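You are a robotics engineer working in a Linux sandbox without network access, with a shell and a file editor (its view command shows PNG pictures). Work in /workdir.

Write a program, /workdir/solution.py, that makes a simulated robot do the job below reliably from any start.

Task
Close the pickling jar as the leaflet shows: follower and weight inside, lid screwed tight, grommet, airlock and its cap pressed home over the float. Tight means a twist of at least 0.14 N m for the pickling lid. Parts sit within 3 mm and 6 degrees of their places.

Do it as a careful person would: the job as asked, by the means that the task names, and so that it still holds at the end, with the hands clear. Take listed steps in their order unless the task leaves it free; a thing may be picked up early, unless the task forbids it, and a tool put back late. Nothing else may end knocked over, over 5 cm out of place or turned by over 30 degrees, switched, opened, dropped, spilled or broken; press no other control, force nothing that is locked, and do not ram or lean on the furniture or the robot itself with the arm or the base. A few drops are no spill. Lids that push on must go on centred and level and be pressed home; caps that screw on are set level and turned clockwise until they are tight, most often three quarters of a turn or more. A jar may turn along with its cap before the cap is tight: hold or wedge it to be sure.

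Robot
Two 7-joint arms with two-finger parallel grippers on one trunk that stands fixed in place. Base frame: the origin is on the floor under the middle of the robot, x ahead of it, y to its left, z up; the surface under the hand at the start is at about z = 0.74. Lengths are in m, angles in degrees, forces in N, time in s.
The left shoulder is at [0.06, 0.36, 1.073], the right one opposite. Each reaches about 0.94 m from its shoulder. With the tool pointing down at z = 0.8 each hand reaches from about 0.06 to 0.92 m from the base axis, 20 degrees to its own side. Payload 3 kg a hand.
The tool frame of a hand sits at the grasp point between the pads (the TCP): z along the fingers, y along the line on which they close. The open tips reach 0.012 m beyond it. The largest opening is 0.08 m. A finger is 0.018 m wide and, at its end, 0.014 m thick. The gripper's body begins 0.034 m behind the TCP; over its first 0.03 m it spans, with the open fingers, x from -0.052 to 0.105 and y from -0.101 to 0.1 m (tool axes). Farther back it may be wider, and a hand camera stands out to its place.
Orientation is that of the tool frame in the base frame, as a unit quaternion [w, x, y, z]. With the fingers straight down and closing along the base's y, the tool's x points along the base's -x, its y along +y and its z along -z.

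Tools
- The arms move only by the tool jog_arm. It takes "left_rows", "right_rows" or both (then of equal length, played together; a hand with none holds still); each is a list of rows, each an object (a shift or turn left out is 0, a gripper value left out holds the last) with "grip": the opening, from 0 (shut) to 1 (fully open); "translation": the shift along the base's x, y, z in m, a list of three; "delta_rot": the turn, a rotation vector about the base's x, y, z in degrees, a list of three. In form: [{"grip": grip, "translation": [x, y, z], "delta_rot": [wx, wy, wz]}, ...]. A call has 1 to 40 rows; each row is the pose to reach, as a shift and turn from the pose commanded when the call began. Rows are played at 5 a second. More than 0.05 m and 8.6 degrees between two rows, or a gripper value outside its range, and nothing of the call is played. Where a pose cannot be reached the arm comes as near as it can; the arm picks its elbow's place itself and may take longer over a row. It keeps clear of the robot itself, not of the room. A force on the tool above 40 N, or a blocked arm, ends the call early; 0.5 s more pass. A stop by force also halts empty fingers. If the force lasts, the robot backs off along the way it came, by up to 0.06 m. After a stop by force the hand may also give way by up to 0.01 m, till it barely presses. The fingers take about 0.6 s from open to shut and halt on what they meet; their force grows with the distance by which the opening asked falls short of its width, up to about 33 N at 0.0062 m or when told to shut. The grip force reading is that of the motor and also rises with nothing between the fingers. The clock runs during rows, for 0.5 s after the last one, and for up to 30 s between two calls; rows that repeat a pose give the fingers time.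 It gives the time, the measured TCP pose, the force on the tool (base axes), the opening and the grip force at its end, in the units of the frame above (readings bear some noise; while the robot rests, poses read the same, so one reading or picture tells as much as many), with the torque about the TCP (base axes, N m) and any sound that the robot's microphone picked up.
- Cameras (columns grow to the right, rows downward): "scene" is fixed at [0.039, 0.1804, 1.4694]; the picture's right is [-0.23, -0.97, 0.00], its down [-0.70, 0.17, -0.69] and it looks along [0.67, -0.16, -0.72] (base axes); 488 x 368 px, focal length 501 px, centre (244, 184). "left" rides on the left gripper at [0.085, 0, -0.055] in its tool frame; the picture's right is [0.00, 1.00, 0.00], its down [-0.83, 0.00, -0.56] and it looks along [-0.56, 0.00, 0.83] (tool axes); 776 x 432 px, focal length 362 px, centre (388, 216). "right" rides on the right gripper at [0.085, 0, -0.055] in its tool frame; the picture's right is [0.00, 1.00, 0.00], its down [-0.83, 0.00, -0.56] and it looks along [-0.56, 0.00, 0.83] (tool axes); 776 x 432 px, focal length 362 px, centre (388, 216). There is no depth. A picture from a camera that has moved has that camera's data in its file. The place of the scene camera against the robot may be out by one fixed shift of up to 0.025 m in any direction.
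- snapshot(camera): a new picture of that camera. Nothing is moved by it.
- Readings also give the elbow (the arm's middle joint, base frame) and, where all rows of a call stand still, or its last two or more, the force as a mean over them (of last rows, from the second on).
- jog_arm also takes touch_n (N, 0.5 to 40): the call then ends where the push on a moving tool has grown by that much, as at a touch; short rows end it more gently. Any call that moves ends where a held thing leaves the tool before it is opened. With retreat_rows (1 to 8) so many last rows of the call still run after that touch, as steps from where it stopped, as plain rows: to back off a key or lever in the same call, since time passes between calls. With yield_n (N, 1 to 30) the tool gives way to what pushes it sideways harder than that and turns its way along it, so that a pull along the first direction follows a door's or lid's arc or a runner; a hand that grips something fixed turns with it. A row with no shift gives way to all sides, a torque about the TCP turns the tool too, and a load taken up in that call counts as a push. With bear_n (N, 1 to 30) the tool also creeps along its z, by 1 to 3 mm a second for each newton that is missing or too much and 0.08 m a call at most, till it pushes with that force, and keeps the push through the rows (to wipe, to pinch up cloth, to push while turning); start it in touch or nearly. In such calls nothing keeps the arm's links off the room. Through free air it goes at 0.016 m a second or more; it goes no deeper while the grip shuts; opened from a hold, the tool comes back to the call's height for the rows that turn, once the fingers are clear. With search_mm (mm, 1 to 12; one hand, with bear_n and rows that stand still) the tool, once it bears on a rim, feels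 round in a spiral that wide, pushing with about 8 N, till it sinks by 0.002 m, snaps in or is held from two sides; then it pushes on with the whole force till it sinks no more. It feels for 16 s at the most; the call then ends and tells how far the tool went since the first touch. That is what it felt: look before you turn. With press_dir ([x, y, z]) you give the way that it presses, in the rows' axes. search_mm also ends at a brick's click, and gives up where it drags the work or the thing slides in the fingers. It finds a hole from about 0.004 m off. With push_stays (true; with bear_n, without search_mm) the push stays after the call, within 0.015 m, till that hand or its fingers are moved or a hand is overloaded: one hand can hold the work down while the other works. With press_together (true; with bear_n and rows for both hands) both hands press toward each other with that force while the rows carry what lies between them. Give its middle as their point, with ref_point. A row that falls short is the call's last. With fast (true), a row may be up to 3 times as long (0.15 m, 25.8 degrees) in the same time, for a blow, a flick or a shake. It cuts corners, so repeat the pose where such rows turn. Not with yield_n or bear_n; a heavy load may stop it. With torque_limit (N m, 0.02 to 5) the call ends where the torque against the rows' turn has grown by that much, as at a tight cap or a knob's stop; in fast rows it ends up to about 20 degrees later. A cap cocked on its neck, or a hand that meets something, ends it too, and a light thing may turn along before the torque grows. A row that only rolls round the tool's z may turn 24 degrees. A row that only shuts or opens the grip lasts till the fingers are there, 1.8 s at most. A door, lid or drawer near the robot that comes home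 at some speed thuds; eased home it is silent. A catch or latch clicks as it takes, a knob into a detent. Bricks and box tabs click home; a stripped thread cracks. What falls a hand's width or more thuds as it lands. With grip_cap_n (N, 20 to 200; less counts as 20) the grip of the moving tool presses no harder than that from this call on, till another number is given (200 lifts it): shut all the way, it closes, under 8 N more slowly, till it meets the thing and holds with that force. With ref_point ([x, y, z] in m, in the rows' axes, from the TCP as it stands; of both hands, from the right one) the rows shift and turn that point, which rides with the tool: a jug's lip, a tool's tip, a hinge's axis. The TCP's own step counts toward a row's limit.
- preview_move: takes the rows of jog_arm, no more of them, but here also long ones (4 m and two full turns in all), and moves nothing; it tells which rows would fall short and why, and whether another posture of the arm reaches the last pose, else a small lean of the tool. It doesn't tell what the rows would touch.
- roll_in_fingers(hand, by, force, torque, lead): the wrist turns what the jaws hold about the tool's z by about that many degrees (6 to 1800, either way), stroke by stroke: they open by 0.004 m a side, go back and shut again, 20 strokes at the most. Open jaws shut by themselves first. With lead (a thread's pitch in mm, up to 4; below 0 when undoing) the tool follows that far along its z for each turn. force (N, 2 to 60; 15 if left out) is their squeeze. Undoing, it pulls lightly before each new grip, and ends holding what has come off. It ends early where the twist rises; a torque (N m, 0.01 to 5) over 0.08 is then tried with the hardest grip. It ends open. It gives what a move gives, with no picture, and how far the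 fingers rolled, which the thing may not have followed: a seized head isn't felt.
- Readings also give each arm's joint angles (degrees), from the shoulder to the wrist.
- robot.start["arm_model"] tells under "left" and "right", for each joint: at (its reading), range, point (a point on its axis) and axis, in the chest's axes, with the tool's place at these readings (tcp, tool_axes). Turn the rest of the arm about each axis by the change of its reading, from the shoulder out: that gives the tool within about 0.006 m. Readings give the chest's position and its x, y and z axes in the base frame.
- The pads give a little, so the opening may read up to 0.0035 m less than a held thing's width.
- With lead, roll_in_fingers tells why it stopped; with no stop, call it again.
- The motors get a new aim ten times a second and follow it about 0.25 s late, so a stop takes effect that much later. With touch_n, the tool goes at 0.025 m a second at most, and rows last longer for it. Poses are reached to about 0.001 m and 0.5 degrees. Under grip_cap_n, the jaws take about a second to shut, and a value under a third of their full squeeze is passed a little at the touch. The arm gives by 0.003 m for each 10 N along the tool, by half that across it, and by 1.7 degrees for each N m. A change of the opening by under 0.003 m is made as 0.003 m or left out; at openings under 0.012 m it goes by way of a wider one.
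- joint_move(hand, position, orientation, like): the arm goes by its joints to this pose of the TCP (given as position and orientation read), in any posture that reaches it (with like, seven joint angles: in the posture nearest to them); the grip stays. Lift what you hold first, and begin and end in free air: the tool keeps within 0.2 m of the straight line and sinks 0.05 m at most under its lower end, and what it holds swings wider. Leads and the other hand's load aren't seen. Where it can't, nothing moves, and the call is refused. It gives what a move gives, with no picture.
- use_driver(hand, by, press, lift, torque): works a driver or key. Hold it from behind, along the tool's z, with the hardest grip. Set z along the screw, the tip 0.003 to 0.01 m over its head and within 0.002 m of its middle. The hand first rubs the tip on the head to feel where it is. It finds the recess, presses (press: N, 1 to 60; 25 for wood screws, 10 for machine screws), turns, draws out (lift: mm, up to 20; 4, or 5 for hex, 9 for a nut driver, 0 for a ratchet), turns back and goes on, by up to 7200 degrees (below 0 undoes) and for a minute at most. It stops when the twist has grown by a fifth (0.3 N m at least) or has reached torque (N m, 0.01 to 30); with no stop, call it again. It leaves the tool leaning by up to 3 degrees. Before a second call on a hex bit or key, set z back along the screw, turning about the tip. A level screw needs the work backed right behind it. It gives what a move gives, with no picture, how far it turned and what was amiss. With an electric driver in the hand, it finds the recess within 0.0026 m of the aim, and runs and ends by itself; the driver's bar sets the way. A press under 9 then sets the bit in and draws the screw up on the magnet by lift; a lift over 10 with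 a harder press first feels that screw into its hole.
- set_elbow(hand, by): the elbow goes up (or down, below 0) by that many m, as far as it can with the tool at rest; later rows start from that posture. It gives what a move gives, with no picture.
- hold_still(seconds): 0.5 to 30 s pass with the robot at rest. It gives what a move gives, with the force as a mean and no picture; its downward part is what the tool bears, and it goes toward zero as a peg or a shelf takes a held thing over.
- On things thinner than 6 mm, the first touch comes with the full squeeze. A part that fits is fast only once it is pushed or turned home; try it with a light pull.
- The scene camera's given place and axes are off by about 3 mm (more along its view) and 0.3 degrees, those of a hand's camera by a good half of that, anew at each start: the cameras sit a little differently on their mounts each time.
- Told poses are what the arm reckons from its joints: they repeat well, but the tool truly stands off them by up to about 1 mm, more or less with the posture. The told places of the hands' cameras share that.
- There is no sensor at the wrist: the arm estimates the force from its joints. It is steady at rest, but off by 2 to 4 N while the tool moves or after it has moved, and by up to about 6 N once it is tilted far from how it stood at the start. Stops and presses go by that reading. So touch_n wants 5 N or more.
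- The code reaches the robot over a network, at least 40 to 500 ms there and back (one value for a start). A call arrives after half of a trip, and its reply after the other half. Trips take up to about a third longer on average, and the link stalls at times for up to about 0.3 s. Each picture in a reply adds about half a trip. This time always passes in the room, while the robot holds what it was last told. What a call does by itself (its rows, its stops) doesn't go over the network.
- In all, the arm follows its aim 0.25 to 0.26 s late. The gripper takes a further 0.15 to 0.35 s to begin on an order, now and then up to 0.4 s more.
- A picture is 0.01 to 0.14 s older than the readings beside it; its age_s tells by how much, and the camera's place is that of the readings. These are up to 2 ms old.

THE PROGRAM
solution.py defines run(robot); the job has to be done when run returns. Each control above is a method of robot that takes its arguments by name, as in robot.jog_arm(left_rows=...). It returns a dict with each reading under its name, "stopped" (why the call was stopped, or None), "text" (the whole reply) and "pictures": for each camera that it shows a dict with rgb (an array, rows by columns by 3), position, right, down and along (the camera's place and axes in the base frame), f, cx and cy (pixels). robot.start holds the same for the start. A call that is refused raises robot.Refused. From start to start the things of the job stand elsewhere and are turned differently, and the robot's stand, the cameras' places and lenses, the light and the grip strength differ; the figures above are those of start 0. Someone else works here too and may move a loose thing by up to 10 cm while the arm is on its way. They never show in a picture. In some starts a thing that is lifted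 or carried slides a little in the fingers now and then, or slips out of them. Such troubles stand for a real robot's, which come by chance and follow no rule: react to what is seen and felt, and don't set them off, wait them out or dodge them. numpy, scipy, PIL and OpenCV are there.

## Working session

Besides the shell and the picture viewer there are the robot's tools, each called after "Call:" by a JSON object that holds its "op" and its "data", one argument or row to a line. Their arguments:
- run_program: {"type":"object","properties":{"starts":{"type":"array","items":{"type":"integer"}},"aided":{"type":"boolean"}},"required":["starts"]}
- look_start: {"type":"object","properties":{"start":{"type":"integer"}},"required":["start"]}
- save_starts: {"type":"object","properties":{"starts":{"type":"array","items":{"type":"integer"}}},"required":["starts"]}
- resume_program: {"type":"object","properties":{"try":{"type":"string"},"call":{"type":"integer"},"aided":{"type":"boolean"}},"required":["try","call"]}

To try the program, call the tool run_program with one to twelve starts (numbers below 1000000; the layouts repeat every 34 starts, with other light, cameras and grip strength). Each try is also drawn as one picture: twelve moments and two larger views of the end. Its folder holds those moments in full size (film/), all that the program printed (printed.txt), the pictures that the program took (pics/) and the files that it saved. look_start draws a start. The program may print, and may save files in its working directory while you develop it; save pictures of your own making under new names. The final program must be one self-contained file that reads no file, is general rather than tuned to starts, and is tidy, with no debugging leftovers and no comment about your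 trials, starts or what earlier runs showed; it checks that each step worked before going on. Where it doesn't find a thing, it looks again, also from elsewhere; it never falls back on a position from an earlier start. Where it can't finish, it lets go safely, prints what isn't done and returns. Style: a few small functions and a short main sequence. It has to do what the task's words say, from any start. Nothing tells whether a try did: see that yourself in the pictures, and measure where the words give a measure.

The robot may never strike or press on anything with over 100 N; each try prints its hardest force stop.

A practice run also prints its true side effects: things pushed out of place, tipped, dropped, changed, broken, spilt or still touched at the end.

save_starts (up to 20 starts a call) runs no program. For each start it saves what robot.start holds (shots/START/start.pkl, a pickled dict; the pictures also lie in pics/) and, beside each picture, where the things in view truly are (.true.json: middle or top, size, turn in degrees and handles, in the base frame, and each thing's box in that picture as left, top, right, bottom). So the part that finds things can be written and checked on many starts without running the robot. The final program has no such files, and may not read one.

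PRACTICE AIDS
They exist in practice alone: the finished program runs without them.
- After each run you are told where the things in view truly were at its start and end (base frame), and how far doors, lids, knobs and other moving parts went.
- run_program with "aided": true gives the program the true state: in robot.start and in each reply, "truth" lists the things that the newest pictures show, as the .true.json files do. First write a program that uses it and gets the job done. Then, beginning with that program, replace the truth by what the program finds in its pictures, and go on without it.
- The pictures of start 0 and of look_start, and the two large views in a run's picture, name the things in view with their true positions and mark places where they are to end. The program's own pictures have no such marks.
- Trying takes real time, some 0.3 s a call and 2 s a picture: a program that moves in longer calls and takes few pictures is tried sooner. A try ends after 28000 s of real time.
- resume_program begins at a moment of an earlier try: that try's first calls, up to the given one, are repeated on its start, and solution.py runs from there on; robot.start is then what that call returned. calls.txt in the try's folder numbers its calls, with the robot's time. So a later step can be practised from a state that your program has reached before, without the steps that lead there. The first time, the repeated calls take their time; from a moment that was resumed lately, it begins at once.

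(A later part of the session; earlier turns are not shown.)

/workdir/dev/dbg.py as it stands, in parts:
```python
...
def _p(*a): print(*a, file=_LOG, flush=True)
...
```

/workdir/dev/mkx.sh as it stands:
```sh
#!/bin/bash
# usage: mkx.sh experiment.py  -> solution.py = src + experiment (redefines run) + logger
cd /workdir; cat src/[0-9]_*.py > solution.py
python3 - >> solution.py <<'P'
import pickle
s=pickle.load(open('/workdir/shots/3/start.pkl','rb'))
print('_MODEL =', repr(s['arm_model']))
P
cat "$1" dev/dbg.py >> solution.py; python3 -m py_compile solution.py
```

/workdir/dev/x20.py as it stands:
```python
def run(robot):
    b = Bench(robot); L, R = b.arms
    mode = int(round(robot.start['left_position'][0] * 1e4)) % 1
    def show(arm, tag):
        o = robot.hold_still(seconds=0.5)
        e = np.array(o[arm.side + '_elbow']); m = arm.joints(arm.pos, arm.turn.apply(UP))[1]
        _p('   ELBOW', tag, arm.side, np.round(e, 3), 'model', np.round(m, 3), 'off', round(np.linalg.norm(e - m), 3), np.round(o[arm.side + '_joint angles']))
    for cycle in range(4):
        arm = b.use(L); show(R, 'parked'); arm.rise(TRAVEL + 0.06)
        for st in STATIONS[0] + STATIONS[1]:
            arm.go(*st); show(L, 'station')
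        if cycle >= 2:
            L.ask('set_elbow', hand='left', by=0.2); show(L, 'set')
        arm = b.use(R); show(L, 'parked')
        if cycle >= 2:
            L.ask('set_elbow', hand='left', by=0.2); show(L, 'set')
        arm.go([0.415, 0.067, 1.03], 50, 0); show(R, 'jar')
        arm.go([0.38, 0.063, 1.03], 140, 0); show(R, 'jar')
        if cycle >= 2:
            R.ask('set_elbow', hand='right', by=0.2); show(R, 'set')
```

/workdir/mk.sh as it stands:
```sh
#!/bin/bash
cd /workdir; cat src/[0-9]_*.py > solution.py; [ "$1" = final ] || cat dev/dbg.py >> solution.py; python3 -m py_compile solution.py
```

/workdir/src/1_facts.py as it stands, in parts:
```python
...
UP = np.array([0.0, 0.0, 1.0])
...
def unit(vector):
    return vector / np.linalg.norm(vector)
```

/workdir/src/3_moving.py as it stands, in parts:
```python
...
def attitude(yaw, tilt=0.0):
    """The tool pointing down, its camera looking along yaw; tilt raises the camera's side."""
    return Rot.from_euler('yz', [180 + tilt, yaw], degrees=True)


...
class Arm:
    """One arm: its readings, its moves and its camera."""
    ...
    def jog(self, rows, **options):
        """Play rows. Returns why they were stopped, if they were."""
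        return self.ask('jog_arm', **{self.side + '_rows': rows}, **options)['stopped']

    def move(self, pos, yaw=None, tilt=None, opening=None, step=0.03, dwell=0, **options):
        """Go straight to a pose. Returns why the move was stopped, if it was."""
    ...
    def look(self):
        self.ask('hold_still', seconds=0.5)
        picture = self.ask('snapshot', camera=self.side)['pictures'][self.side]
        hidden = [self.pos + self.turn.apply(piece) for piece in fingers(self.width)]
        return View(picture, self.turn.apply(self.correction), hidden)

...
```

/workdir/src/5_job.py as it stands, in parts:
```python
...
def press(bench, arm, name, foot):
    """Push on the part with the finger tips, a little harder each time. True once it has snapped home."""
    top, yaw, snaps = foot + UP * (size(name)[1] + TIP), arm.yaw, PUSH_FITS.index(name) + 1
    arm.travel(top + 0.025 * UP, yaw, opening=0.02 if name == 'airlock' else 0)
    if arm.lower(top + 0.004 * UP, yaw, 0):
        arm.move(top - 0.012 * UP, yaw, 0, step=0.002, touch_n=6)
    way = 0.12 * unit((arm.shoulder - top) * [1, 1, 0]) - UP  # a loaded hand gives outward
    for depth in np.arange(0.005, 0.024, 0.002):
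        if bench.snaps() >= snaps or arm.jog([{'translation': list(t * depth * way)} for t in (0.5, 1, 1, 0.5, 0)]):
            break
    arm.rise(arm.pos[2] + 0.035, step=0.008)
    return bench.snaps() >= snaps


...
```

```bash
cd /workdir; for s in 12 17 5 26; do echo "== $s"; grep -nE '====|PRINT|REFUSED|^!!|>> stand_up|  fallen' runs/059_start$s/log.txt | cut -c1-200 | head -40; done; grep -h "stopped in\|fall short\|fell short\|could not" runs/058_start{29,3,21}/log.txt runs/059_*/log.txt | grep -v "touch_n': [67]" | cut -c1-330 | head -20
```

```text
== 12
93:==== CASE follower
123:==== TIPPED {'name': 'pickle follower', 'centre': [0.409, 0.15, 0.752], 'size': [0.044, 0.044, 0.03], 'yaw': -25.0, 'tilt': 122, 'foot_top_z': [0.722, 0.782]}
176:     fallen [-0.42 -0.73 -0.54]
178:>> stand_up follower
253:     fallen [0. 0. 1.]
255:==== RESULT follower {'name': 'pickle follower', 'centre': [0.409, 0.15, 0.755], 'size': [0.044, 0.044, 0.03], 'yaw': 136.0, 'tilt': 0, 'foot_top_z': [0.74, 0.77]}
312:==== CASE weight
343:==== TIPPED {'name': 'pickling weight', 'centre': [0.843, 0.201, 0.76], 'size': [0.042, 0.04, 0.018], 'yaw': 132.0, 'tilt': 90, 'foot_top_z': [0.74, 0.78]}
400:     fallen [-0.71 -0.71  0.  ]
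402:>> stand_up weight
478:     fallen [0. 0. 1.]
480:==== RESULT weight {'name': 'pickling weight', 'centre': [0.829, 0.193, 0.749], 'size': [0.042, 0.04, 0.018], 'yaw': -49.0, 'tilt': 0, 'foot_top_z': [0.74, 0.758]}
527:!! TROUBLE take the weight is not where it was
528:PRINT Trouble with the weight: the weight is not where it was
580:     fallen [0. 0. 1.]
642:PRINT done ['jar', 'follower', 'weight']
== 17
94:==== CASE follower
123:==== TIPPED {'name': 'pickle follower', 'centre': [0.709, -0.058, 0.752], 'size': [0.044, 0.044, 0.03], 'yaw': -149.0, 'tilt': 122, 'foot_top_z': [0.718, 0.786]}
196:     fallen [-0.81  0.22 -0.54]
198:>> stand_up follower
276:     fallen [0. 0. 1.]
278:==== RESULT follower {'name': 'pickle follower', 'centre': [0.678, -0.002, 0.755], 'size': [0.044, 0.044, 0.03], 'yaw': 178.0, 'tilt': 0, 'foot_top_z': [0.74, 0.77]}
335:==== CASE weight
363:==== TIPPED {'name': 'pickling weight', 'centre': [0.675, 0.005, 0.76], 'size': [0.042, 0.04, 0.018], 'yaw': -29.0, 'tilt': 90, 'foot_top_z': [0.734, 0.786]}
415:     fallen [0.5  0.87 0.  ]
417:>> stand_up weight
492:     fallen [0. 0. 1.]
494:==== RESULT weight {'name': 'pickling weight', 'centre': [0.676, -0.002, 0.758], 'size': [0.042, 0.04, 0.018], 'yaw': 37.0, 'tilt': 147, 'foot_top_z': [0.737, 0.78]}
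556:PRINT done ['jar', 'follower', 'weight']
== 5
94:==== CASE follower
123:==== TIPPED {'name': 'pickle follower', 'centre': [0.72, -0.043, 0.752], 'size': [0.044, 0.044, 0.03], 'yaw': 146.0, 'tilt': 122, 'foot_top_z': [0.722, 0.782]}
196:     fallen [-0.42  0.73 -0.54]
198:>> stand_up follower
275:     fallen [0. 0. 1.]
277:==== RESULT follower {'name': 'pickle follower', 'centre': [0.696, -0.017, 0.755], 'size': [0.044, 0.044, 0.03], 'yaw': -167.0, 'tilt': 0, 'foot_top_z': [0.74, 0.77]}
334:==== CASE weight
363:==== TIPPED {'name': 'pickling weight', 'centre': [0.756, -0.177, 0.76], 'size': [0.042, 0.04, 0.018], 'yaw': 16.0, 'tilt': 90, 'foot_top_z': [0.734, 0.786]}
417:     fallen [-0.26  0.97  0.  ]
419:>> stand_up weight
497:     fallen [0. 0. 1.]
499:==== RESULT weight {'name': 'pickling weight', 'centre': [0.751, -0.172, 0.749], 'size': [0.042, 0.04, 0.018], 'yaw': 123.0, 'tilt': 0, 'foot_top_z': [0.74, 0.758]}
561:PRINT done ['jar', 'follower', 'weight']
== 26
93:==== CASE follower
122:==== TIPPED {'name': 'pickle follower', 'centre': [0.493, -0.09, 0.752], 'size': [0.044, 0.044, 0.03], 'yaw': 168.0, 'tilt': 122, 'foot_top_z': [0.718, 0.786]}
194:     fallen [-0.42  0.73 -0.54]
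196:>> stand_up follower
274:     fallen [0. 0. 1.]
276:==== RESULT follower {'name': 'pickle follower', 'centre': [0.615, -0.021, 0.755], 'size': [0.044, 0.044, 0.03], 'yaw': 107.0, 'tilt': 0, 'foot_top_z': [0.74, 0.77]}
333:==== CASE weight
361:==== TIPPED {'name': 'pickling weight', 'centre': [0.539, -0.059, 0.76], 'size': [0.042, 0.04, 0.018], 'yaw': -2.0, 'tilt': 90, 'foot_top_z': [0.731, 0.788]}
414:     fallen [0. 1. 0.]
416:>> stand_up weight
489:     fallen [0. 0. 1.]
491:==== RESULT weight {'name': 'pickling weight', 'centre': [0.542, -0.048, 0.749], 'size': [0.042, 0.04, 0.018], 'yaw': -12.0, 'tilt': 0, 'foot_top_z': [0.74, 0.758]}
553:PRINT done ['jar', 'follower', 'weight']
#510 1176.8 l [0.5163, -0.0439, 0.7919] yaw -130.7 tilt 65.1,-0.4 F [-3.4, 0.8, 1.9] Tz -0.53 w 0.0323 g 19.7 E [0.13, 0.06, 1.19] J [86, 57, -34, 97, -36, 63, -46] {'bear_n': 8, 'search_mm': 3, 'press_dir': [np.float64(-0.0), np.float64(-0.0), np.float64(-1.0)]} the left tool went since the first touch: [-0.0009, 0.0012, -0.016
#577 1357.2 r [0.7093, -0.099, 0.9418] yaw 111.4 tilt -0.3,-0.1 F [-0.8, 0.3, 3.9] Tz 0.15 w 0.034 g 19.9 E [0.3, -0.29, 1.29] J [11, 35, 13, 89, -8, 57, -85] {'bear_n': 8, 'search_mm': 3, 'press_dir': [np.float64(-0.0), np.float64(-0.0), np.float64(-1.0)]} the right tool went since the first touch: [-0.0005, 0.0, -0.0138] stopp
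#954 2306.2 r [0.748, -0.094, 0.9589] yaw 109.8 tilt 0.9,-0.3 F [-1.0, 0.8, 2.8] Tz -0.02 w 0.0396 g 19.4 E [0.32, -0.28, 1.26] J [14, 41, 11, 76, -9, 64, -84] {'bear_n': 8, 'search_mm': 3, 'press_dir': [np.float64(-0.0), np.float64(-0.0), np.float64(-1.0)]} the right tool went since the first touch: [-0.0012, 0.0013, -0.0054] s
#142 288.9 l [0.3613, 0.055, 0.8768] yaw -81.0 tilt 0.1,0.2 F [0.5, 0.8, -1.6] Tz -0.12 w 0.0284 g 0.0 E [0.12, 0.3, 1.39] J [41, 2, 4, 151, -1, 27, -35]  stopped in row 4 (left hand): the held thing left the tool; the commanded pose is now the measured one
#745 1809.8 l [0.6499, 0.0265, 0.942] yaw -119.6 tilt 0.6,-0.3 F [2.3, 1.6, 1.1] Tz 0.02 w 0.034 g 18.2 E [0.27, 0.27, 1.3] J [19, 31, 12, 95, -8, 55, -85] {'bear_n': 8, 'search_mm': 3, 'press_dir': [np.float64(-0.0), np.float64(-0.0), np.float64(-1.0)]} the left tool went since the first touch: [0.0001, 0.0005, -0.0135] stopped
#370 806.8 l [0.6461, -0.036, 0.7601] yaw -34.1 tilt 0.0,0.0 F [-1.3, 0.0, 0.9] Tz 0.15 w 0.019 g 5.5 E [0.31, 0.19, 1.2] J [33, 53, 1, 85, -1, 42, 1] {'grip_cap_n': 20} stopped in row 2 (left hand): the held thing left the tool; the commanded pose is now the measured one
#647 1523.3 l [0.7227, 0.1278, 0.942] yaw -109.2 tilt 0.2,-0.1 F [-0.2, -0.2, 1.7] Tz 0.12 w 0.0338 g 18.4 E [0.3, 0.31, 1.28] J [8, 35, 14, 88, -10, 58, -84] {'bear_n': 8, 'search_mm': 3, 'press_dir': [np.float64(-0.0), np.float64(-0.0), np.float64(-1.0)]} the left tool went since the first touch: [-0.0005, 0.0003, -0.0141] sto
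```

```bash
cd /workdir; ./mk.sh final; awk 'length>120' solution.py | wc -l; grep -nE "open\(|truth|pickle\.|_p\(" solution.py; python3 -m pyflakes solution.py 2>&1 | head; rm -rf src_060; cp -r src src_060; cp solution.py src_060/solution_final.py; md5sum solution.py; wc -l solution.py
```

```text
0
python3.13: No module named pyflakes
62c24b55cfc638c287552b9795b50aac  solution.py
1171 solution.py
```

Call:
{"op": "run_program", "data": {
  "starts": [238,239,240,241,242,243,244,245,246,247,248,249]
}}

```text
start 238: the program ran to its end; ended at 1393 s after 659 calls; force stops 0; side effects: none; picture: runs/060_start238/film.png
truly, at the start (base frame, m): pickling jar middle [0.406, 0.051, 0.81], turned 76.0 degrees; pickle follower middle [0.862, -0.045, 0.755], turned 150.0 degrees; pickling weight middle [0.674, -0.09, 0.749], turned 67.0 degrees; airlock float middle [0.612, -0.1, 0.755], turned 87.0 degrees; pickling lid middle [0.571, -0.025, 0.751], turned 78.0 degrees; rubber grommet middle [0.714, -0.03, 0.749], turned 114.0 degrees; airlock middle [0.456, -0.107, 0.777], turned 148.0 degrees; airlock cap middle [0.583, 0.069, 0.746], turned -121.0 degrees; pickling jar leaflet middle [0.636, -0.288, 0.873], turned -179.0 degrees; drying block middle [0.456, -0.107, 0.75], turned 148.0 degrees
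truly, at the end (base frame, m): pickling jar middle [0.407, 0.062, 0.81], turned 61.0 degrees; pickle follower middle [0.406, 0.063, 0.863], turned -142.0 degrees; pickling weight middle [0.405, 0.063, 0.861], turned 168.0 degrees; airlock float middle [0.407, 0.062, 0.929], turned 175.0 degrees; pickling lid middle [0.407, 0.062, 0.878], turned -47.0 degrees; rubber grommet middle [0.407, 0.062, 0.89], turned 163.0 degrees; airlock middle [0.407, 0.062, 0.916], turned -105.0 degrees; airlock cap middle [0.407, 0.062, 0.946], turned -20.0 degrees
Trouble with the grommet: the grommet is not where it was
Trouble with the grommet: the grommet does not come down to rest
The jar is closed.

start 239: the program ran to its end; ended at 1022 s after 490 calls; force stops 0; side effects: none; picture: runs/060_start239/film.png
truly, at the start (base frame, m): pickling jar middle [0.626, -0.103, 0.81], turned 179.0 degrees; pickle follower middle [0.692, 0.026, 0.755], turned -126.0 degrees; pickling weight middle [0.761, -0.144, 0.749], turned -145.0 degrees; airlock float middle [0.536, 0.013, 0.755], turned 77.0 degrees; pickling lid middle [0.79, 0.02, 0.751], turned -125.0 degrees; rubber grommet middle [0.48, -0.019, 0.749], turned 6.0 degrees; airlock middle [0.484, -0.136, 0.777], turned -176.0 degrees; airlock cap middle [0.393, -0.058, 0.746], turned 66.0 degrees; pickling jar leaflet middle [0.645, -0.384, 0.873], turned -173.0 degrees; drying block middle [0.484, -0.136, 0.75], turned -176.0 degrees
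truly, at the end (base frame, m): pickling jar middle [0.635, -0.097, 0.81], turned 151.0 degrees; pickle follower middle [0.636, -0.096, 0.863], turned 153.0 degrees; airlock float middle [0.636, -0.097, 0.929], turned -166.0 degrees; pickling lid middle [0.635, -0.097, 0.878], turned 106.0 degrees; rubber grommet middle [0.635, -0.097, 0.89], turned 94.0 degrees; airlock middle [0.635, -0.097, 0.916], turned -82.0 degrees; airlock cap middle [0.635, -0.097, 0.948], turned 137.0 degrees
Trouble with the airlock: the airlock slipped out of the fingers
The jar is closed.

start 240: the program ran to its end; ended at 1127 s after 508 calls; force stops 0; side effects: none; picture: runs/060_start240/film.png
truly, at the start (base frame, m): pickling jar middle [0.567, 0.052, 0.81], turned -50.0 degrees; pickle follower middle [0.579, 0.193, 0.755], turned -114.0 degrees; pickling weight middle [0.794, 0.053, 0.749], turned -122.0 degrees; airlock float middle [0.425, -0.018, 0.755], turned 121.0 degrees; pickling lid middle [0.688, 0.12, 0.751], turned -109.0 degrees; rubber grommet middle [0.799, 0.223, 0.749], turned 53.0 degrees; airlock middle [0.446, 0.052, 0.777], turned 163.0 degrees; airlock cap middle [0.479, 0.218, 0.746], turned -165.0 degrees; pickling jar leaflet middle [0.639, -0.216, 0.873], turned 164.0 degrees; drying block middle [0.446, 0.052, 0.75], turned 163.0 degrees
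truly, at the end (base frame, m): pickling jar middle [0.575, 0.049, 0.81], turned -75.0 degrees; pickle follower middle [0.576, 0.049, 0.863], turned 163.0 degrees; airlock float middle [0.575, 0.049, 0.929], turned 101.0 degrees; pickling lid middle [0.575, 0.049, 0.878], turned -62.0 degrees; rubber grommet middle [0.575, 0.049, 0.89], turned -54.0 degrees; airlock middle [0.575, 0.049, 0.916], turned 80.0 degrees; airlock cap middle [0.575, 0.049, 0.946], turned 92.0 degrees
Trouble with the follower: the weight is not where it was
Trouble with the grommet: the grommet slipped out of the fingers
The jar is closed.

start 241: the program ran to its end; ended at 947 s after 491 calls; force stops 0; side effects: none; picture: runs/060_start241/film.png
truly, at the start (base frame, m): pickling jar middle [0.641, 0.03, 0.81], turned -138.0 degrees; pickle follower middle [0.494, 0.02, 0.755], turned -140.0 degrees; pickling weight middle [0.361, 0.055, 0.749], turned -77.0 degrees; airlock float middle [0.644, -0.061, 0.755], turned -52.0 degrees; pickling lid middle [0.842, 0.063, 0.751], turned -98.0 degrees; rubber grommet middle [0.699, 0.119, 0.749], turned 172.0 degrees; airlock middle [0.438, -0.088, 0.777], turned -176.0 degrees; airlock cap middle [0.344, -0.016, 0.746], turned 33.0 degrees; pickling jar leaflet middle [0.627, -0.297, 0.873], turned -175.0 degrees; drying block middle [0.438, -0.088, 0.75], turned -176.0 degrees
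truly, at the end (base frame, m): pickling jar middle [0.65, 0.032, 0.81], turned -164.0 degrees; pickle follower middle [0.651, 0.032, 0.863], turned 68.0 degrees; airlock float middle [0.65, 0.032, 0.929], turned 135.0 degrees; pickling lid middle [0.65, 0.032, 0.878], turned -94.0 degrees; rubber grommet middle [0.65, 0.032, 0.89], turned -143.0 degrees; airlock middle [0.65, 0.032, 0.916], turned 114.0 degrees; airlock cap middle [0.65, 0.032, 0.946], turned -34.0 degrees
Trouble with the follower: the lid is not where it was
The jar is closed.

start 242: the program ran to its end; ended at 1343 s after 616 calls; force stops 0; side effects: none; picture: runs/060_start242/film.png
truly, at the start (base frame, m): pickling jar middle [0.624, -0.118, 0.81], turned -159.0 degrees; pickle follower middle [0.802, 0.013, 0.755], turned 24.0 degrees; pickling weight middle [0.471, 0.002, 0.749], turned -87.0 degrees; airlock float middle [0.701, -0.005, 0.755], turned 147.0 degrees; pickling lid middle [0.575, 0.02, 0.751], turned 54.0 degrees; rubber grommet middle [0.409, -0.058, 0.749], turned 46.0 degrees; airlock middle [0.506, -0.079, 0.777], turned -156.0 degrees; airlock cap middle [0.452, 0.092, 0.746], turned -37.0 degrees; pickling jar leaflet middle [0.688, -0.369, 0.873], turned -172.0 degrees; drying block middle [0.506, -0.079, 0.75], turned -156.0 degrees
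truly, at the end (base frame, m): pickling jar middle [0.634, -0.123, 0.81], turned 174.0 degrees; pickle follower middle [0.636, -0.123, 0.863], turned -121.0 degrees; pickling weight middle [0.637, -0.122, 0.861], turned 157.0 degrees; airlock float middle [0.635, -0.124, 0.929], turned 100.0 degrees; pickling lid middle [0.634, -0.123, 0.878], turned 155.0 degrees; rubber grommet middle [0.634, -0.123, 0.89], turned -33.0 degrees; airlock middle [0.634, -0.123, 0.916], turned 117.0 degrees; airlock cap middle [0.634, -0.123, 0.946], turned -124.0 degrees
Trouble with the cap: the cap slipped out of the fingers
The jar is closed.

start 243: the program ran to its end; ended at 778 s after 403 calls; force stops 0; side effects: none; picture: runs/060_start243/film.png
truly, at the start (base frame, m): pickling jar middle [0.555, -0.202, 0.81], turned -120.0 degrees; pickle follower middle [0.482, -0.065, 0.755], turned -101.0 degrees; pickling weight middle [0.725, -0.183, 0.749], turned -85.0 degrees; airlock float middle [0.542, -0.023, 0.755], turned -121.0 degrees; pickling lid middle [0.379, 0.049, 0.751], turned 121.0 degrees; rubber grommet middle [0.61, -0.095, 0.749], turned -141.0 degrees; airlock middle [0.432, -0.183, 0.777], turned 156.0 degrees; airlock cap middle [0.299, -0.122, 0.746], turned 63.0 degrees; pickling jar leaflet middle [0.513, -0.435, 0.873], turned -178.0 degrees; drying block middle [0.432, -0.183, 0.75], turned 156.0 degrees
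truly, at the end (base frame, m): pickling jar middle [0.561, -0.198, 0.81], turned -148.0 degrees; pickle follower middle [0.561, -0.198, 0.863], turned -113.0 degrees; pickling weight middle [0.561, -0.197, 0.861], turned -48.0 degrees; airlock float middle [0.562, -0.199, 0.929], turned -58.0 degrees; pickling lid middle [0.561, -0.198, 0.878], turned -31.0 degrees; rubber grommet middle [0.561, -0.198, 0.89], turned -58.0 degrees; airlock middle [0.561, -0.198, 0.916], turned -117.0 degrees; airlock cap middle [0.561, -0.198, 0.946], turned 143.0 degrees
The jar is closed.

start 244: the program ran to its end; ended at 971 s after 462 calls; force stops 0; side effects: none; picture: runs/060_start244/film.png
truly, at the start (base frame, m): pickling jar middle [0.319, -0.02, 0.81], turned -7.0 degrees; pickle follower middle [0.636, -0.039, 0.755], turned -78.0 degrees; pickling weight middle [0.783, -0.185, 0.749], turned 40.0 degrees; airlock float middle [0.682, -0.233, 0.755], turned 106.0 degrees; pickling lid middle [0.53, -0.166, 0.751], turned 66.0 degrees; rubber grommet middle [0.528, -0.086, 0.749], turned -116.0 degrees; airlock middle [0.445, -0.054, 0.777], turned -174.0 degrees; airlock cap middle [0.56, 0.01, 0.746], turned -48.0 degrees; pickling jar leaflet middle [0.519, -0.413, 0.873], turned 173.0 degrees
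truly, at the end (base frame, m): pickling jar middle [0.321, -0.012, 0.81], turned -23.0 degrees; pickle follower middle [0.323, -0.012, 0.863], turned 35.0 degrees; pickling weight middle [0.323, -0.012, 0.861], turned 147.0 degrees; airlock float middle [0.321, -0.013, 0.929], turned -121.0 degrees; pickling lid middle [0.321, -0.012, 0.878], turned -20.0 degrees; rubber grommet middle [0.321, -0.012, 0.89], turned 4.0 degrees; airlock middle [0.321, -0.012, 0.916], turned -52.0 degrees; airlock cap middle [0.321, -0.012, 0.946], turned 58.0 degrees
Trouble with the weight: the weight is not where it was
The jar is closed.

start 245: the program ran to its end; ended at 1265 s after 595 calls; force stops 0; side effects: none; picture: runs/060_start245/film.png
truly, at the start (base frame, m): pickling jar middle [0.52, 0.155, 0.81], turned -144.0 degrees; pickle follower middle [0.454, -0.11, 0.755], turned -134.0 degrees; pickling weight middle [0.706, -0.021, 0.749], turned -45.0 degrees; airlock float middle [0.574, -0.064, 0.755], turned 65.0 degrees; pickling lid middle [0.712, 0.088, 0.751], turned 30.0 degrees; rubber grommet middle [0.389, 0.076, 0.749], turned 146.0 degrees; airlock middle [0.509, 0.024, 0.777], turned -170.0 degrees; airlock cap middle [0.307, 0.115, 0.746], turned -8.0 degrees; pickling jar leaflet middle [0.492, -0.271, 0.873], turned 179.0 degrees; drying block middle [0.509, 0.024, 0.75], turned -170.0 degrees
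truly, at the end (base frame, m): pickling jar middle [0.525, 0.152, 0.81], turned -167.0 degrees; pickle follower middle [0.524, 0.153, 0.863], turned 45.0 degrees; pickling weight middle [0.525, 0.153, 0.861], turned 39.0 degrees; airlock float middle [0.525, 0.153, 0.929], turned -133.0 degrees; pickling lid middle [0.525, 0.152, 0.878], turned 95.0 degrees; rubber grommet middle [0.525, 0.152, 0.89], turned -172.0 degrees; airlock middle [0.525, 0.152, 0.916], turned 127.0 degrees; airlock cap middle [0.525, 0.152, 0.946], turned -78.0 degrees
Trouble with the grommet: the grommet slipped out of the fingers
The jar is closed.

start 246: the program ran to its end; ended at 916 s after 485 calls; force stops 0; side effects: none; picture: runs/060_start246/film.png
truly, at the start (base frame, m): pickling jar middle [0.826, -0.104, 0.81], turned -105.0 degrees; pickle follower middle [0.857, 0.087, 0.755], turned 171.0 degrees; pickling weight middle [0.504, 0.096, 0.749], turned 47.0 degrees; airlock float middle [0.638, 0.066, 0.755], turned 128.0 degrees; pickling lid middle [0.708, 0.017, 0.751], turned 109.0 degrees; rubber grommet middle [0.496, -0.147, 0.749], turned 24.0 degrees; airlock middle [0.581, -0.137, 0.777], turned -165.0 degrees; airlock cap middle [0.447, -0.055, 0.746], turned -24.0 degrees; pickling jar leaflet middle [0.678, -0.319, 0.873], turned -171.0 degrees; drying block middle [0.581, -0.137, 0.75], turned -165.0 degrees
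truly, at the end (base frame, m): pickling jar middle [0.78, -0.095, 0.81], turned 180.0 degrees; pickle follower middle [0.779, -0.096, 0.863], turned -141.0 degrees; airlock float middle [0.781, -0.096, 0.929], turned -158.0 degrees; pickling lid middle [0.78, -0.095, 0.878], turned -14.0 degrees; rubber grommet middle [0.78, -0.095, 0.89], turned 92.0 degrees; airlock middle [0.78, -0.095, 0.916], turned -79.0 degrees; airlock cap middle [0.78, -0.095, 0.946], turned 66.0 degrees
The jar is closed.

start 247: the program ran to its end; ended at 847 s after 430 calls; force stops 0; side effects: none; picture: runs/060_start247/film.png
truly, at the start (base frame, m): pickling jar middle [0.51, 0.068, 0.81], turned 100.0 degrees; pickle follower middle [0.616, 0.004, 0.755], turned -174.0 degrees; pickling weight middle [0.798, -0.023, 0.749], turned -159.0 degrees; airlock float middle [0.588, -0.074, 0.755], turned 157.0 degrees; pickling lid middle [0.703, 0.076, 0.751], turned 128.0 degrees; rubber grommet middle [0.393, 0.079, 0.749], turned -80.0 degrees; airlock middle [0.447, -0.038, 0.777], turned 180.0 degrees; airlock cap middle [0.454, 0.168, 0.746], turned -31.0 degrees; pickling jar leaflet middle [0.634, -0.257, 0.873], turned 165.0 degrees; drying block middle [0.447, -0.038, 0.75], turned 180.0 degrees
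truly, at the end (base frame, m): pickling jar middle [0.516, 0.068, 0.81], turned 71.0 degrees; pickle follower middle [0.515, 0.069, 0.863], turned -78.0 degrees; pickling weight middle [0.515, 0.069, 0.861], turned -77.0 degrees; airlock float middle [0.516, 0.069, 0.929], turned 179.0 degrees; pickling lid middle [0.516, 0.068, 0.878], turned 180.0 degrees; rubber grommet middle [0.516, 0.068, 0.89], turned -162.0 degrees; airlock middle [0.516, 0.068, 0.916], turned 139.0 degrees; airlock cap middle [0.516, 0.068, 0.946], turned 131.0 degrees
The jar is closed.

start 248: the program ran to its end; ended at 1314 s after 622 calls; force stops 0; side effects: none; picture: runs/060_start248/film.png
truly, at the start (base frame, m): pickling jar middle [0.78, -0.111, 0.81], turned -99.0 degrees; pickle follower middle [0.839, 0.078, 0.755], turned -164.0 degrees; pickling weight middle [0.634, -0.152, 0.749], turned 164.0 degrees; airlock float middle [0.501, -0.187, 0.755], turned -167.0 degrees; pickling lid middle [0.702, 0.071, 0.751], turned 31.0 degrees; rubber grommet middle [0.491, -0.022, 0.749], turned 59.0 degrees; airlock middle [0.548, -0.112, 0.777], turned 147.0 degrees; airlock cap middle [0.678, -0.074, 0.746], turned -16.0 degrees; drying block middle [0.548, -0.112, 0.75], turned 147.0 degrees; pickling jar leaflet middle [0.725, -0.374, 0.873], turned 178.0 degrees
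truly, at the end (base frame, m): pickling jar middle [0.781, -0.096, 0.81], turned -159.0 degrees; pickle follower middle [0.781, -0.094, 0.863], turned -98.0 degrees; pickling weight middle [0.781, -0.094, 0.861], turned -164.0 degrees; airlock float middle [0.781, -0.097, 0.929], turned -104.0 degrees; pickling lid middle [0.781, -0.096, 0.878], turned -146.0 degrees; rubber grommet middle [0.781, -0.096, 0.89], turned 87.0 degrees; airlock middle [0.781, -0.096, 0.916], turned -130.0 degrees; airlock cap middle [0.781, -0.096, 0.946], turned 140.0 degrees
Trouble with the follower: the follower slipped out of the fingers
Trouble with the lid: the lid slipped out of the fingers
Trouble with the lid: the jar is not where it was
The jar is closed.

start 249: the program ran to its end; ended at 1031 s after 505 calls; force stops 0; side effects: none; picture: runs/060_start249/film.png
truly, at the start (base frame, m): pickling jar middle [0.543, 0.04, 0.81], turned 91.0 degrees; pickle follower middle [0.688, -0.039, 0.755], turned -74.0 degrees; pickling weight middle [0.775, -0.001, 0.749], turned 110.0 degrees; airlock float middle [0.518, 0.125, 0.755], turned -133.0 degrees; pickling lid middle [0.552, -0.074, 0.751], turned 57.0 degrees; rubber grommet middle [0.467, -0.117, 0.749], turned -14.0 degrees; airlock middle [0.448, -0.004, 0.777], turned -173.0 degrees; airlock cap middle [0.363, -0.025, 0.746], turned -144.0 degrees; pickling jar leaflet middle [0.593, -0.27, 0.873], turned 179.0 degrees; drying block middle [0.448, -0.004, 0.75], turned -173.0 degrees
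truly, at the end (base frame, m): pickling jar middle [0.549, 0.049, 0.81], turned 67.0 degrees; pickle follower middle [0.549, 0.048, 0.863], turned 12.0 degrees; pickling weight middle [0.549, 0.048, 0.861], turned 171.0 degrees; airlock float middle [0.55, 0.05, 0.929], turned 135.0 degrees; pickling lid middle [0.549, 0.049, 0.878], turned -111.0 degrees; rubber grommet middle [0.549, 0.049, 0.89], turned -17.0 degrees; airlock middle [0.549, 0.049, 0.916], turned 69.0 degrees; airlock cap middle [0.549, 0.049, 0.946], turned 93.0 degrees
Trouble with the airlock: the airlock slipped out of the fingers
The jar is closed.
```

```bash
cd /workdir; ls runs/060_start239 runs/060_start239/film; head -5 runs/060_start239/calls.txt; grep -n -i "snap\b\|pop\|heard" runs/060_start239/calls.txt | grep -v snapshot | head -20; tail -50 runs/060_start239/calls.txt | cut -c1-220; echo; tail -60 runs/060_start243/calls.txt | cut -c1-220
```

```text
runs/060_start239:
calls.txt
film
film.png
pics
printed.txt
solution.py

runs/060_start239/film:
00_0s.png
01_44s.png
02_79s.png
03_119s.png
04_167s.png
05_245s.png
06_312s.png
07_435s.png
08_605s.png
09_758s.png
10_886s.png
11_1022s.png
1 1.1 s jog_arm
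2 2.8 s jog_arm
3 5.0 s joint_move
4 6.1 s jog_arm
5 7.7 s joint_move
441 934.2 s jog_arm
442 943.9 s jog_arm
443 945.1 s hold_still
444 945.4 s snapshot
445 948.0 s jog_arm
446 949.2 s jog_arm
447 950.1 s jog_arm
448 951.1 s jog_arm
449 953.0 s jog_arm
450 954.2 s jog_arm
451 956.5 s jog_arm
452 959.5 s jog_arm
453 960.8 s hold_still
454 961.1 s snapshot
455 964.8 s jog_arm
456 965.9 s jog_arm
457 966.9 s jog_arm
458 967.9 s jog_arm
459 970.3 s jog_arm
460 971.7 s jog_arm
461 973.4 s jog_arm
462 974.4 s jog_arm
463 977.5 s jog_arm
464 978.9 s hold_still
465 979.2 s snapshot
466 983.1 s jog_arm
467 984.5 s hold_still
468 984.8 s snapshot
469 987.9 s jog_arm
470 988.8 s jog_arm
471 990.1 s jog_arm
472 991.2 s jog_arm
473 992.2 s jog_arm
474 993.2 s jog_arm
475 995.4 s jog_arm
476 997.1 s jog_arm
477 998.9 s jog_arm
478 1000.6 s jog_arm
479 1002.4 s jog_arm
480 1005.5 s jog_arm
481 1006.5 s jog_arm
482 1007.8 s hold_still
483 1008.1 s snapshot
484 1012.1 s jog_arm
485 1013.3 s hold_still
486 1013.5 s snapshot
487 1016.3 s jog_arm
488 1018.1 s jog_arm
489 1019.5 s jog_arm
490 1022.2 s joint_move

344 673.8 s jog_arm
345 675.0 s hold_still
346 675.2 s snapshot
347 679.1 s jog_arm
348 680.3 s hold_still
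349 680.6 s snapshot
350 683.6 s jog_arm
351 684.9 s jog_arm
352 688.2 s joint_move
353 689.5 s jog_arm
354 699.3 s jog_arm
355 700.5 s hold_still
356 700.8 s snapshot
357 703.4 s jog_arm
358 704.5 s jog_arm
359 705.5 s jog_arm
360 706.4 s jog_arm
361 708.5 s jog_arm
362 709.7 s jog_arm
363 712.1 s jog_arm
364 715.0 s jog_arm
365 716.2 s hold_still
366 716.5 s snapshot
367 720.3 s jog_arm
368 721.5 s jog_arm
369 722.4 s jog_arm
370 723.4 s jog_arm
371 725.6 s jog_arm
372 727.0 s jog_arm
373 728.7 s jog_arm
374 729.6 s jog_arm
375 732.8 s jog_arm
376 734.0 s hold_still
377 734.3 s snapshot
378 738.2 s jog_arm
379 739.4 s hold_still
380 739.7 s snapshot
381 742.8 s jog_arm
382 743.7 s jog_arm
383 744.9 s jog_arm
384 746.0 s jog_arm
385 747.0 s jog_arm
386 748.0 s jog_arm
387 750.0 s jog_arm
388 751.7 s jog_arm
389 753.5 s jog_arm
390 755.2 s jog_arm
391 756.9 s jog_arm
392 758.7 s jog_arm
393 761.8 s jog_arm
394 762.8 s jog_arm
395 764.0 s hold_still
396 764.3 s snapshot
397 768.2 s jog_arm
398 769.4 s hold_still
399 769.6 s snapshot
400 772.4 s jog_arm
401 774.1 s jog_arm
402 775.5 s jog_arm
403 778.1 s joint_move
```

View /workdir/runs/060_start239/film.png

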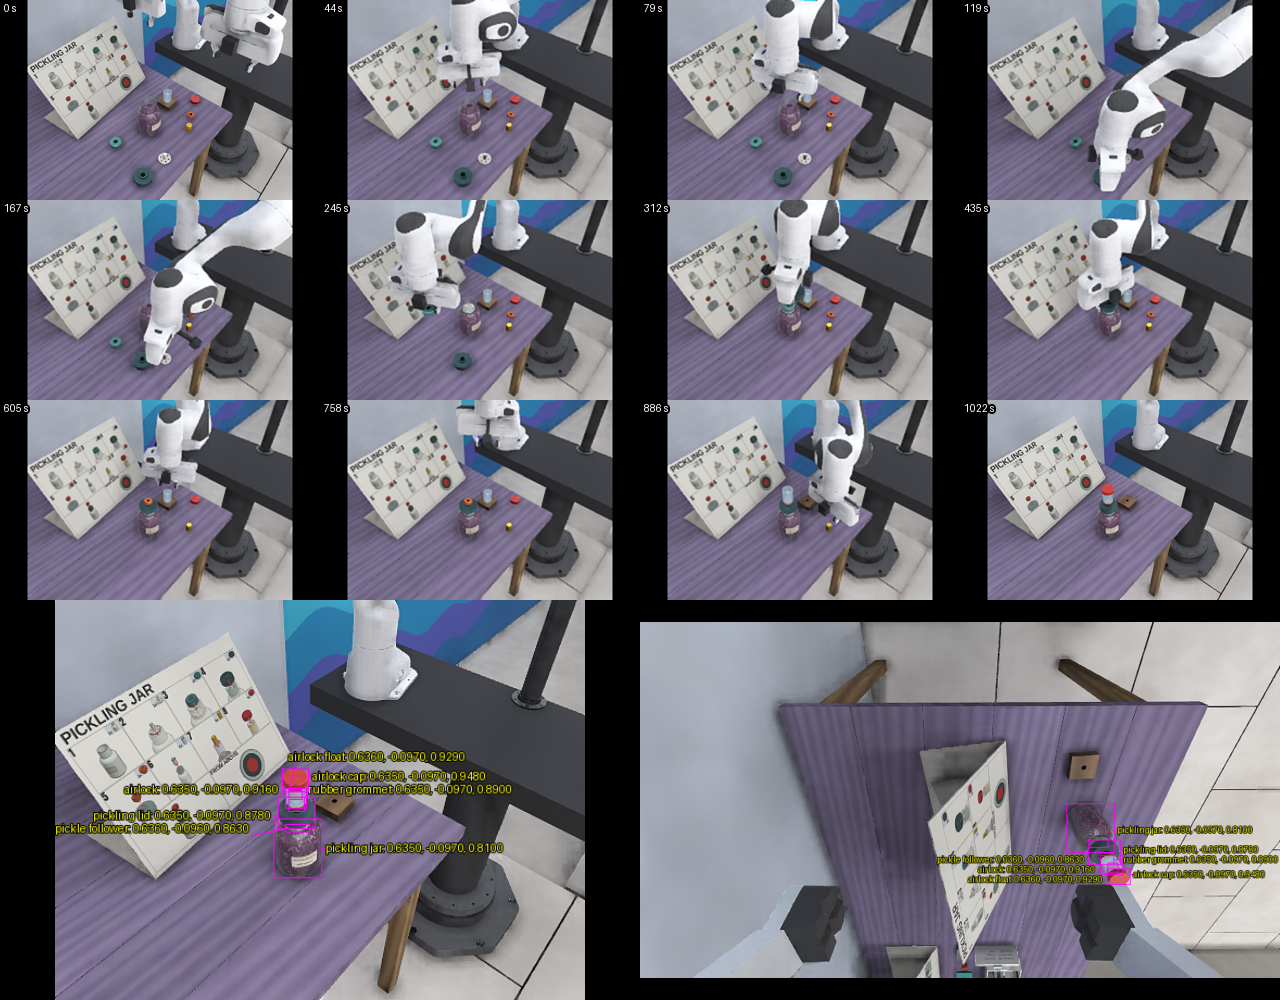

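```bash
cd /workdir; cat > dev/x37.py <<'P'


def run(robot):
    _p('START', robot.start['text'][:1500].replace('\n', ' | '))
    robot.start.setdefault('arm_model', _MODEL)
    side = 'left' if robot.start['left_position'][2] < 1.1 else 'right'
    arm = Arm(robot, side)
    top, yaw = arm.pos.copy(), arm.yaw

    def show(tag):
        arm.move(top + 0.06 * UP - attitude(yaw).apply([0.025, 0, 0]), yaw, 0)
        arm.look(); robot.snapshot(camera='scene')
        _p('====', tag, arm.snaps, {k: (_T[k]['centre'], _T[k]['tilt'], _T[k].get('foot_top_z')) for k in ('cap', 'airlock', 'float', 'grommet') if k in _T}, _T.get('cap'))
    show('as left')
    way = 0.12 * unit((arm.shoulder - top) * [1, 1, 0]) - UP
    for depth in (0.009, 0.013, 0.016):
        arm.move(top + 0.01 * UP, yaw, 0); arm.move(top, yaw, 0, step=0.005)
        arm.jog([{'translation': list(t * depth * way)} for t in (0.5, 1, 1, 1)])
        show(f'pressed {depth}')
P
dev/mkx.sh dev/x37.py
```

```text
(no output)
```

Call:
{"op": "resume_program", "data": {
  "try": "060_start239",
  "call": 479,
  "aided": true
}}

```text
start 239: the program ran to its end; ended at 1028 s after 25 calls; force stops 0; side effects: none; picture: runs/061_start239/film.png
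truly, at the start (base frame, m): pickling jar middle [0.626, -0.103, 0.81], turned 179.0 degrees; pickle follower middle [0.692, 0.026, 0.755], turned -126.0 degrees; pickling weight middle [0.761, -0.144, 0.749], turned -145.0 degrees; airlock float middle [0.536, 0.013, 0.755], turned 77.0 degrees; pickling lid middle [0.79, 0.02, 0.751], turned -125.0 degrees; rubber grommet middle [0.48, -0.019, 0.749], turned 6.0 degrees; airlock middle [0.484, -0.136, 0.777], turned -176.0 degrees; airlock cap middle [0.393, -0.058, 0.746], turned 66.0 degrees; pickling jar leaflet middle [0.645, -0.384, 0.873], turned -173.0 degrees; drying block middle [0.484, -0.136, 0.75], turned -176.0 degrees
truly, at the end (base frame, m): pickling jar middle [0.635, -0.097, 0.81], turned 151.0 degrees; pickle follower middle [0.636, -0.096, 0.863], turned 153.0 degrees; pickling weight middle [0.637, -0.096, 0.861], turned -83.0 degrees; airlock float middle [0.636, -0.097, 0.929], turned -166.0 degrees; pickling lid middle [0.635, -0.097, 0.878], turned 106.0 degrees; rubber grommet middle [0.635, -0.097, 0.89], turned 94.0 degrees; airlock middle [0.635, -0.097, 0.916], turned -82.0 degrees; airlock cap middle [0.635, -0.097, 0.948], turned 137.0 degrees; drying block middle [0.484, -0.135, 0.75], turned -176.0 degrees; pickling jar leaflet middle [0.645, -0.384, 0.873], turned -173.0 degrees
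```

```bash
cd /workdir; cp src_060/solution_final.py solution.py; cut -c1-900 runs/061_start239/log.txt; grep -h "^END" runs/*/log.txt | grep -oE "'cap': \(\[[0-9., -]+\], [0-9]+\)" | awk '{print $4,$5}' | sort | uniq -c
```

```text
START clock: 1002.4 | left_position: [0.2499, 0.42, 1.3032] | left_orientation: [0.002, 0.0, 1.0, -0.001] | left_force: [0.2, -0.5, 1.0] | left_wrist_torque: [-0.08, 0.03, 0.05] | left_width: 0.0801 | left_grasp_force: 0.0 | left_joint angles: [-16.9, -58.5, -0.3, 129.8, -0.1, 108.6, -17.1] | left_elbow: [-0.157, 0.2949, 1.308] | right_position: [0.6344, -0.0966, 1.0] | right_orientation: [-0.001, 0.839, -0.544, 0.001] | right_force: [1.5, -1.8, -1.8] | right_wrist_torque: [0.27, 0.1, -0.13] | right_width: 0.0 | right_grasp_force: 23.1 | right_joint angles: [23.2, 18.1, 1.6, 105.0, -0.6, 56.7, -89.1] | right_elbow: [0.221, -0.288, 1.348] | right joints allow a turn about the tool's z of: [240.0, -120.0] | chest position: [0.0, -0.0, 1.0728] | chest axes: [[1.0, 0.0, 0.0], [0.0, 1.0, 0.0], [0.0, 0.0, 1.0]]
#1 1003.8 r [0.625, -0.0732, 1.0597] yaw 114.1 tilt 0.2,0.3 F [2.4, -2.2, -1.6] Tz -0.14 w 0.0 g 23.5 E [0.21, -0.29, 1.36] J [24, 16, 3, 100, -1, 65, -86] 
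#3 snap 
#4 snap 
==== as left 0 {'cap': ([0.635, -0.097, 0.948], 0, [0.941, 0.954]), 'airlock': ([0.635, -0.097, 0.916], 0, [0.883, 0.949]), 'float': ([0.636, -0.097, 0.929], 0, [0.914, 0.944]), 'grommet': ([0.635, -0.097, 0.89], 0, [0.881, 0.899])} {'name': 'airlock cap', 'centre': [0.635, -0.097, 0.948], 'size': [0.041, 0.041, 0.012], 'yaw': 137.0, 'tilt': 0, 'foot_top_z': [0.941, 0.954]}
#5 1007.0 r [0.634, -0.0969, 1.0109] yaw 114.1 tilt -0.1,-0.4 F [2.1, -1.3, -2.4] Tz -0.08 w 0.0 g 23.0 E [0.22, -0.29, 1.35] J [23, 17, 2, 104, -1, 58, -89] 
#6 1008.4 r [0.6343, -0.0967, 0.9999] yaw 114.1 tilt 0.1,0.2 F [2.4, -1.6, -0.4] Tz -0.05 w 0.0 g 22.5 E [0.22, -0.29, 1.35] J [23, 18, 2, 105, -1, 57, -89] 
#7 1010.0 r [0.6335, -0.0978, 0.9912] yaw 114.1 tilt 0.1,0.2 F [0.7, -2.2, 0.1] Tz 0.03 w 0.0 g 22.4 E [0.22, -0.29, 1.35] J [23, 19, 2, 106, -1, 56, -89] 
#8 1011.4 r [0.6235, -0.0728, 1.0598] yaw 114.1 tilt 0.1,0.2 F [2.2, -1.4, -3.8] Tz 0.0 w 0.0 g 23.0 E [0.21, -0.29, 1.36] J [24, 15, 4, 100, -1, 65, -86] 
#10 snap 
#11 snap 
==== pressed 0.009 0 {'cap': ([0.635, -0.097, 0.948], 0, [0.941, 0.954]), 'airlock': ([0.635, -0.097, 0.916], 0, [0.883, 0.949]), 'float': ([0.636, -0.097, 0.929], 0, [0.914, 0.944]), 'grommet': ([0.635, -0.097, 0.89], 0, [0.881, 0.899])} {'name': 'airlock cap', 'centre': [0.635, -0.097, 0.948], 'size': [0.041, 0.041, 0.012], 'yaw': 137.0, 'tilt': 0, 'foot_top_z': [0.941, 0.954]}
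#12 1014.7 r [0.635, -0.0972, 1.0105] yaw 114.1 tilt -0.1,-0.4 F [-0.6, -0.6, -0.3] Tz -0.1 w 0.0 g 22.7 E [0.22, -0.29, 1.35] J [22, 18, 3, 104, -1, 58, -89] 
#13 1016.0 r [0.6338, -0.0963, 0.9992] yaw 114.2 tilt -0.3,0.2 F [2.3, -0.9, 0.8] Tz 0.08 w 0.0 g 23.0 E [0.22, -0.29, 1.35] J [22, 18, 3, 105, -1, 57, -89] 
#14 1017.6 r [0.6328, -0.097, 0.986] yaw 114.1 tilt -0.3,0.2 F [2.5, -3.5, -0.6] Tz -0.1 w 0.0 g 22.8 E [0.23, -0.29, 1.34] J [22, 19, 3, 106, -1, 55, -89] 
#15 1018.9 r [0.6244, -0.0735, 1.0604] yaw 114.1 tilt 0.3,-0.0 F [2.4, -2.4, -1.3] Tz -0.08 w 0.0 g 22.9 E [0.21, -0.29, 1.36] J [23, 15, 4, 100, -2, 65, -86] 
#17 snap 
#18 snap 
==== pressed 0.013 0 {'cap': ([0.635, -0.097, 0.948], 0, [0.941, 0.954]), 'airlock': ([0.635, -0.097, 0.916], 0, [0.883, 0.949]), 'float': ([0.636, -0.097, 0.929], 0, [0.914, 0.944]), 'grommet': ([0.635, -0.097, 0.89], 0, [0.881, 0.899])} {'name': 'airlock cap', 'centre': [0.635, -0.097, 0.948], 'size': [0.041, 0.041, 0.012], 'yaw': 137.0, 'tilt': 0, 'foot_top_z': [0.941, 0.954]}
#19 1022.2 r [0.6346, -0.097, 1.0097] yaw 114.1 tilt 0.2,0.0 F [0.6, -1.4, -2.2] Tz -0.17 w 0.0 g 22.8 E [0.22, -0.29, 1.35] J [21, 18, 4, 104, -2, 58, -88] 
#20 1023.4 r [0.6343, -0.0966, 0.9995] yaw 114.1 tilt 0.2,0.0 F [1.6, 0.2, -1.5] Tz -0.1 w 0.0 g 22.4 E [0.22, -0.29, 1.35] J [21, 18, 4, 105, -2, 57, -88] 
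#21 1024.9 r [0.6321, -0.0977, 0.9845] yaw 114.1 tilt 0.2,0.0 F [2.0, -0.5, -0.2] Tz -0.03 w 0.0 g 22.4 E [0.22, -0.29, 1.35] J [24, 19, 1, 106, -1, 55, -89] 
#22 1026.3 r [0.6245, -0.0737, 1.059] yaw 114.1 tilt -0.2,0.1 F [1.7, -1.0, -1.9] Tz -0.15 w 0.0 g 22.6 E [0.21, -0.29, 1.36] J [25, 15, 2, 100, 0, 65, -87] 
#24 snap 
#25 snap 
==== pressed 0.016 0 {'cap': ([0.635, -0.097, 0.948], 0, [0.941, 0.954]), 'airlock': ([0.635, -0.097, 0.916], 0, [0.883, 0.949]), 'float': ([0.636, -0.097, 0.929], 0, [0.914, 0.944]), 'grommet': ([0.635, -0.097, 0.89], 0, [0.881, 0.899])} {'name': 'airlock cap', 'centre': [0.635, -0.097, 0.948], 'size': [0.041, 0.041, 0.012], 'yaw': 137.0, 'tilt': 0, 'foot_top_z': [0.941, 0.954]}
END {'jar': ([0.635, -0.097, 0.81], 0), 'follower': ([0.636, -0.096, 0.863], 0), 'weight': ([0.637, -0.096, 0.861], 0), 'float': ([0.636, -0.097, 0.929], 0), 'lid': ([0.635, -0.097, 0.878], 0), 'grommet': ([0.635, -0.097, 0.89], 0), 'airlock': ([0.635, -0.097, 0.916], 0), 'cap': ([0.635, -0.097, 0.948], 0), 'block': ([0.484, -0.135, 0.75], 0)}
     66 0.746], 0)
      2 0.746], 180)
      3 0.761], 90)
     36 0.946], 0)
      5 0.948], 0)
      2 0.955], 0)
      1 0.961], 1)
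      1 1.021], 91)
```

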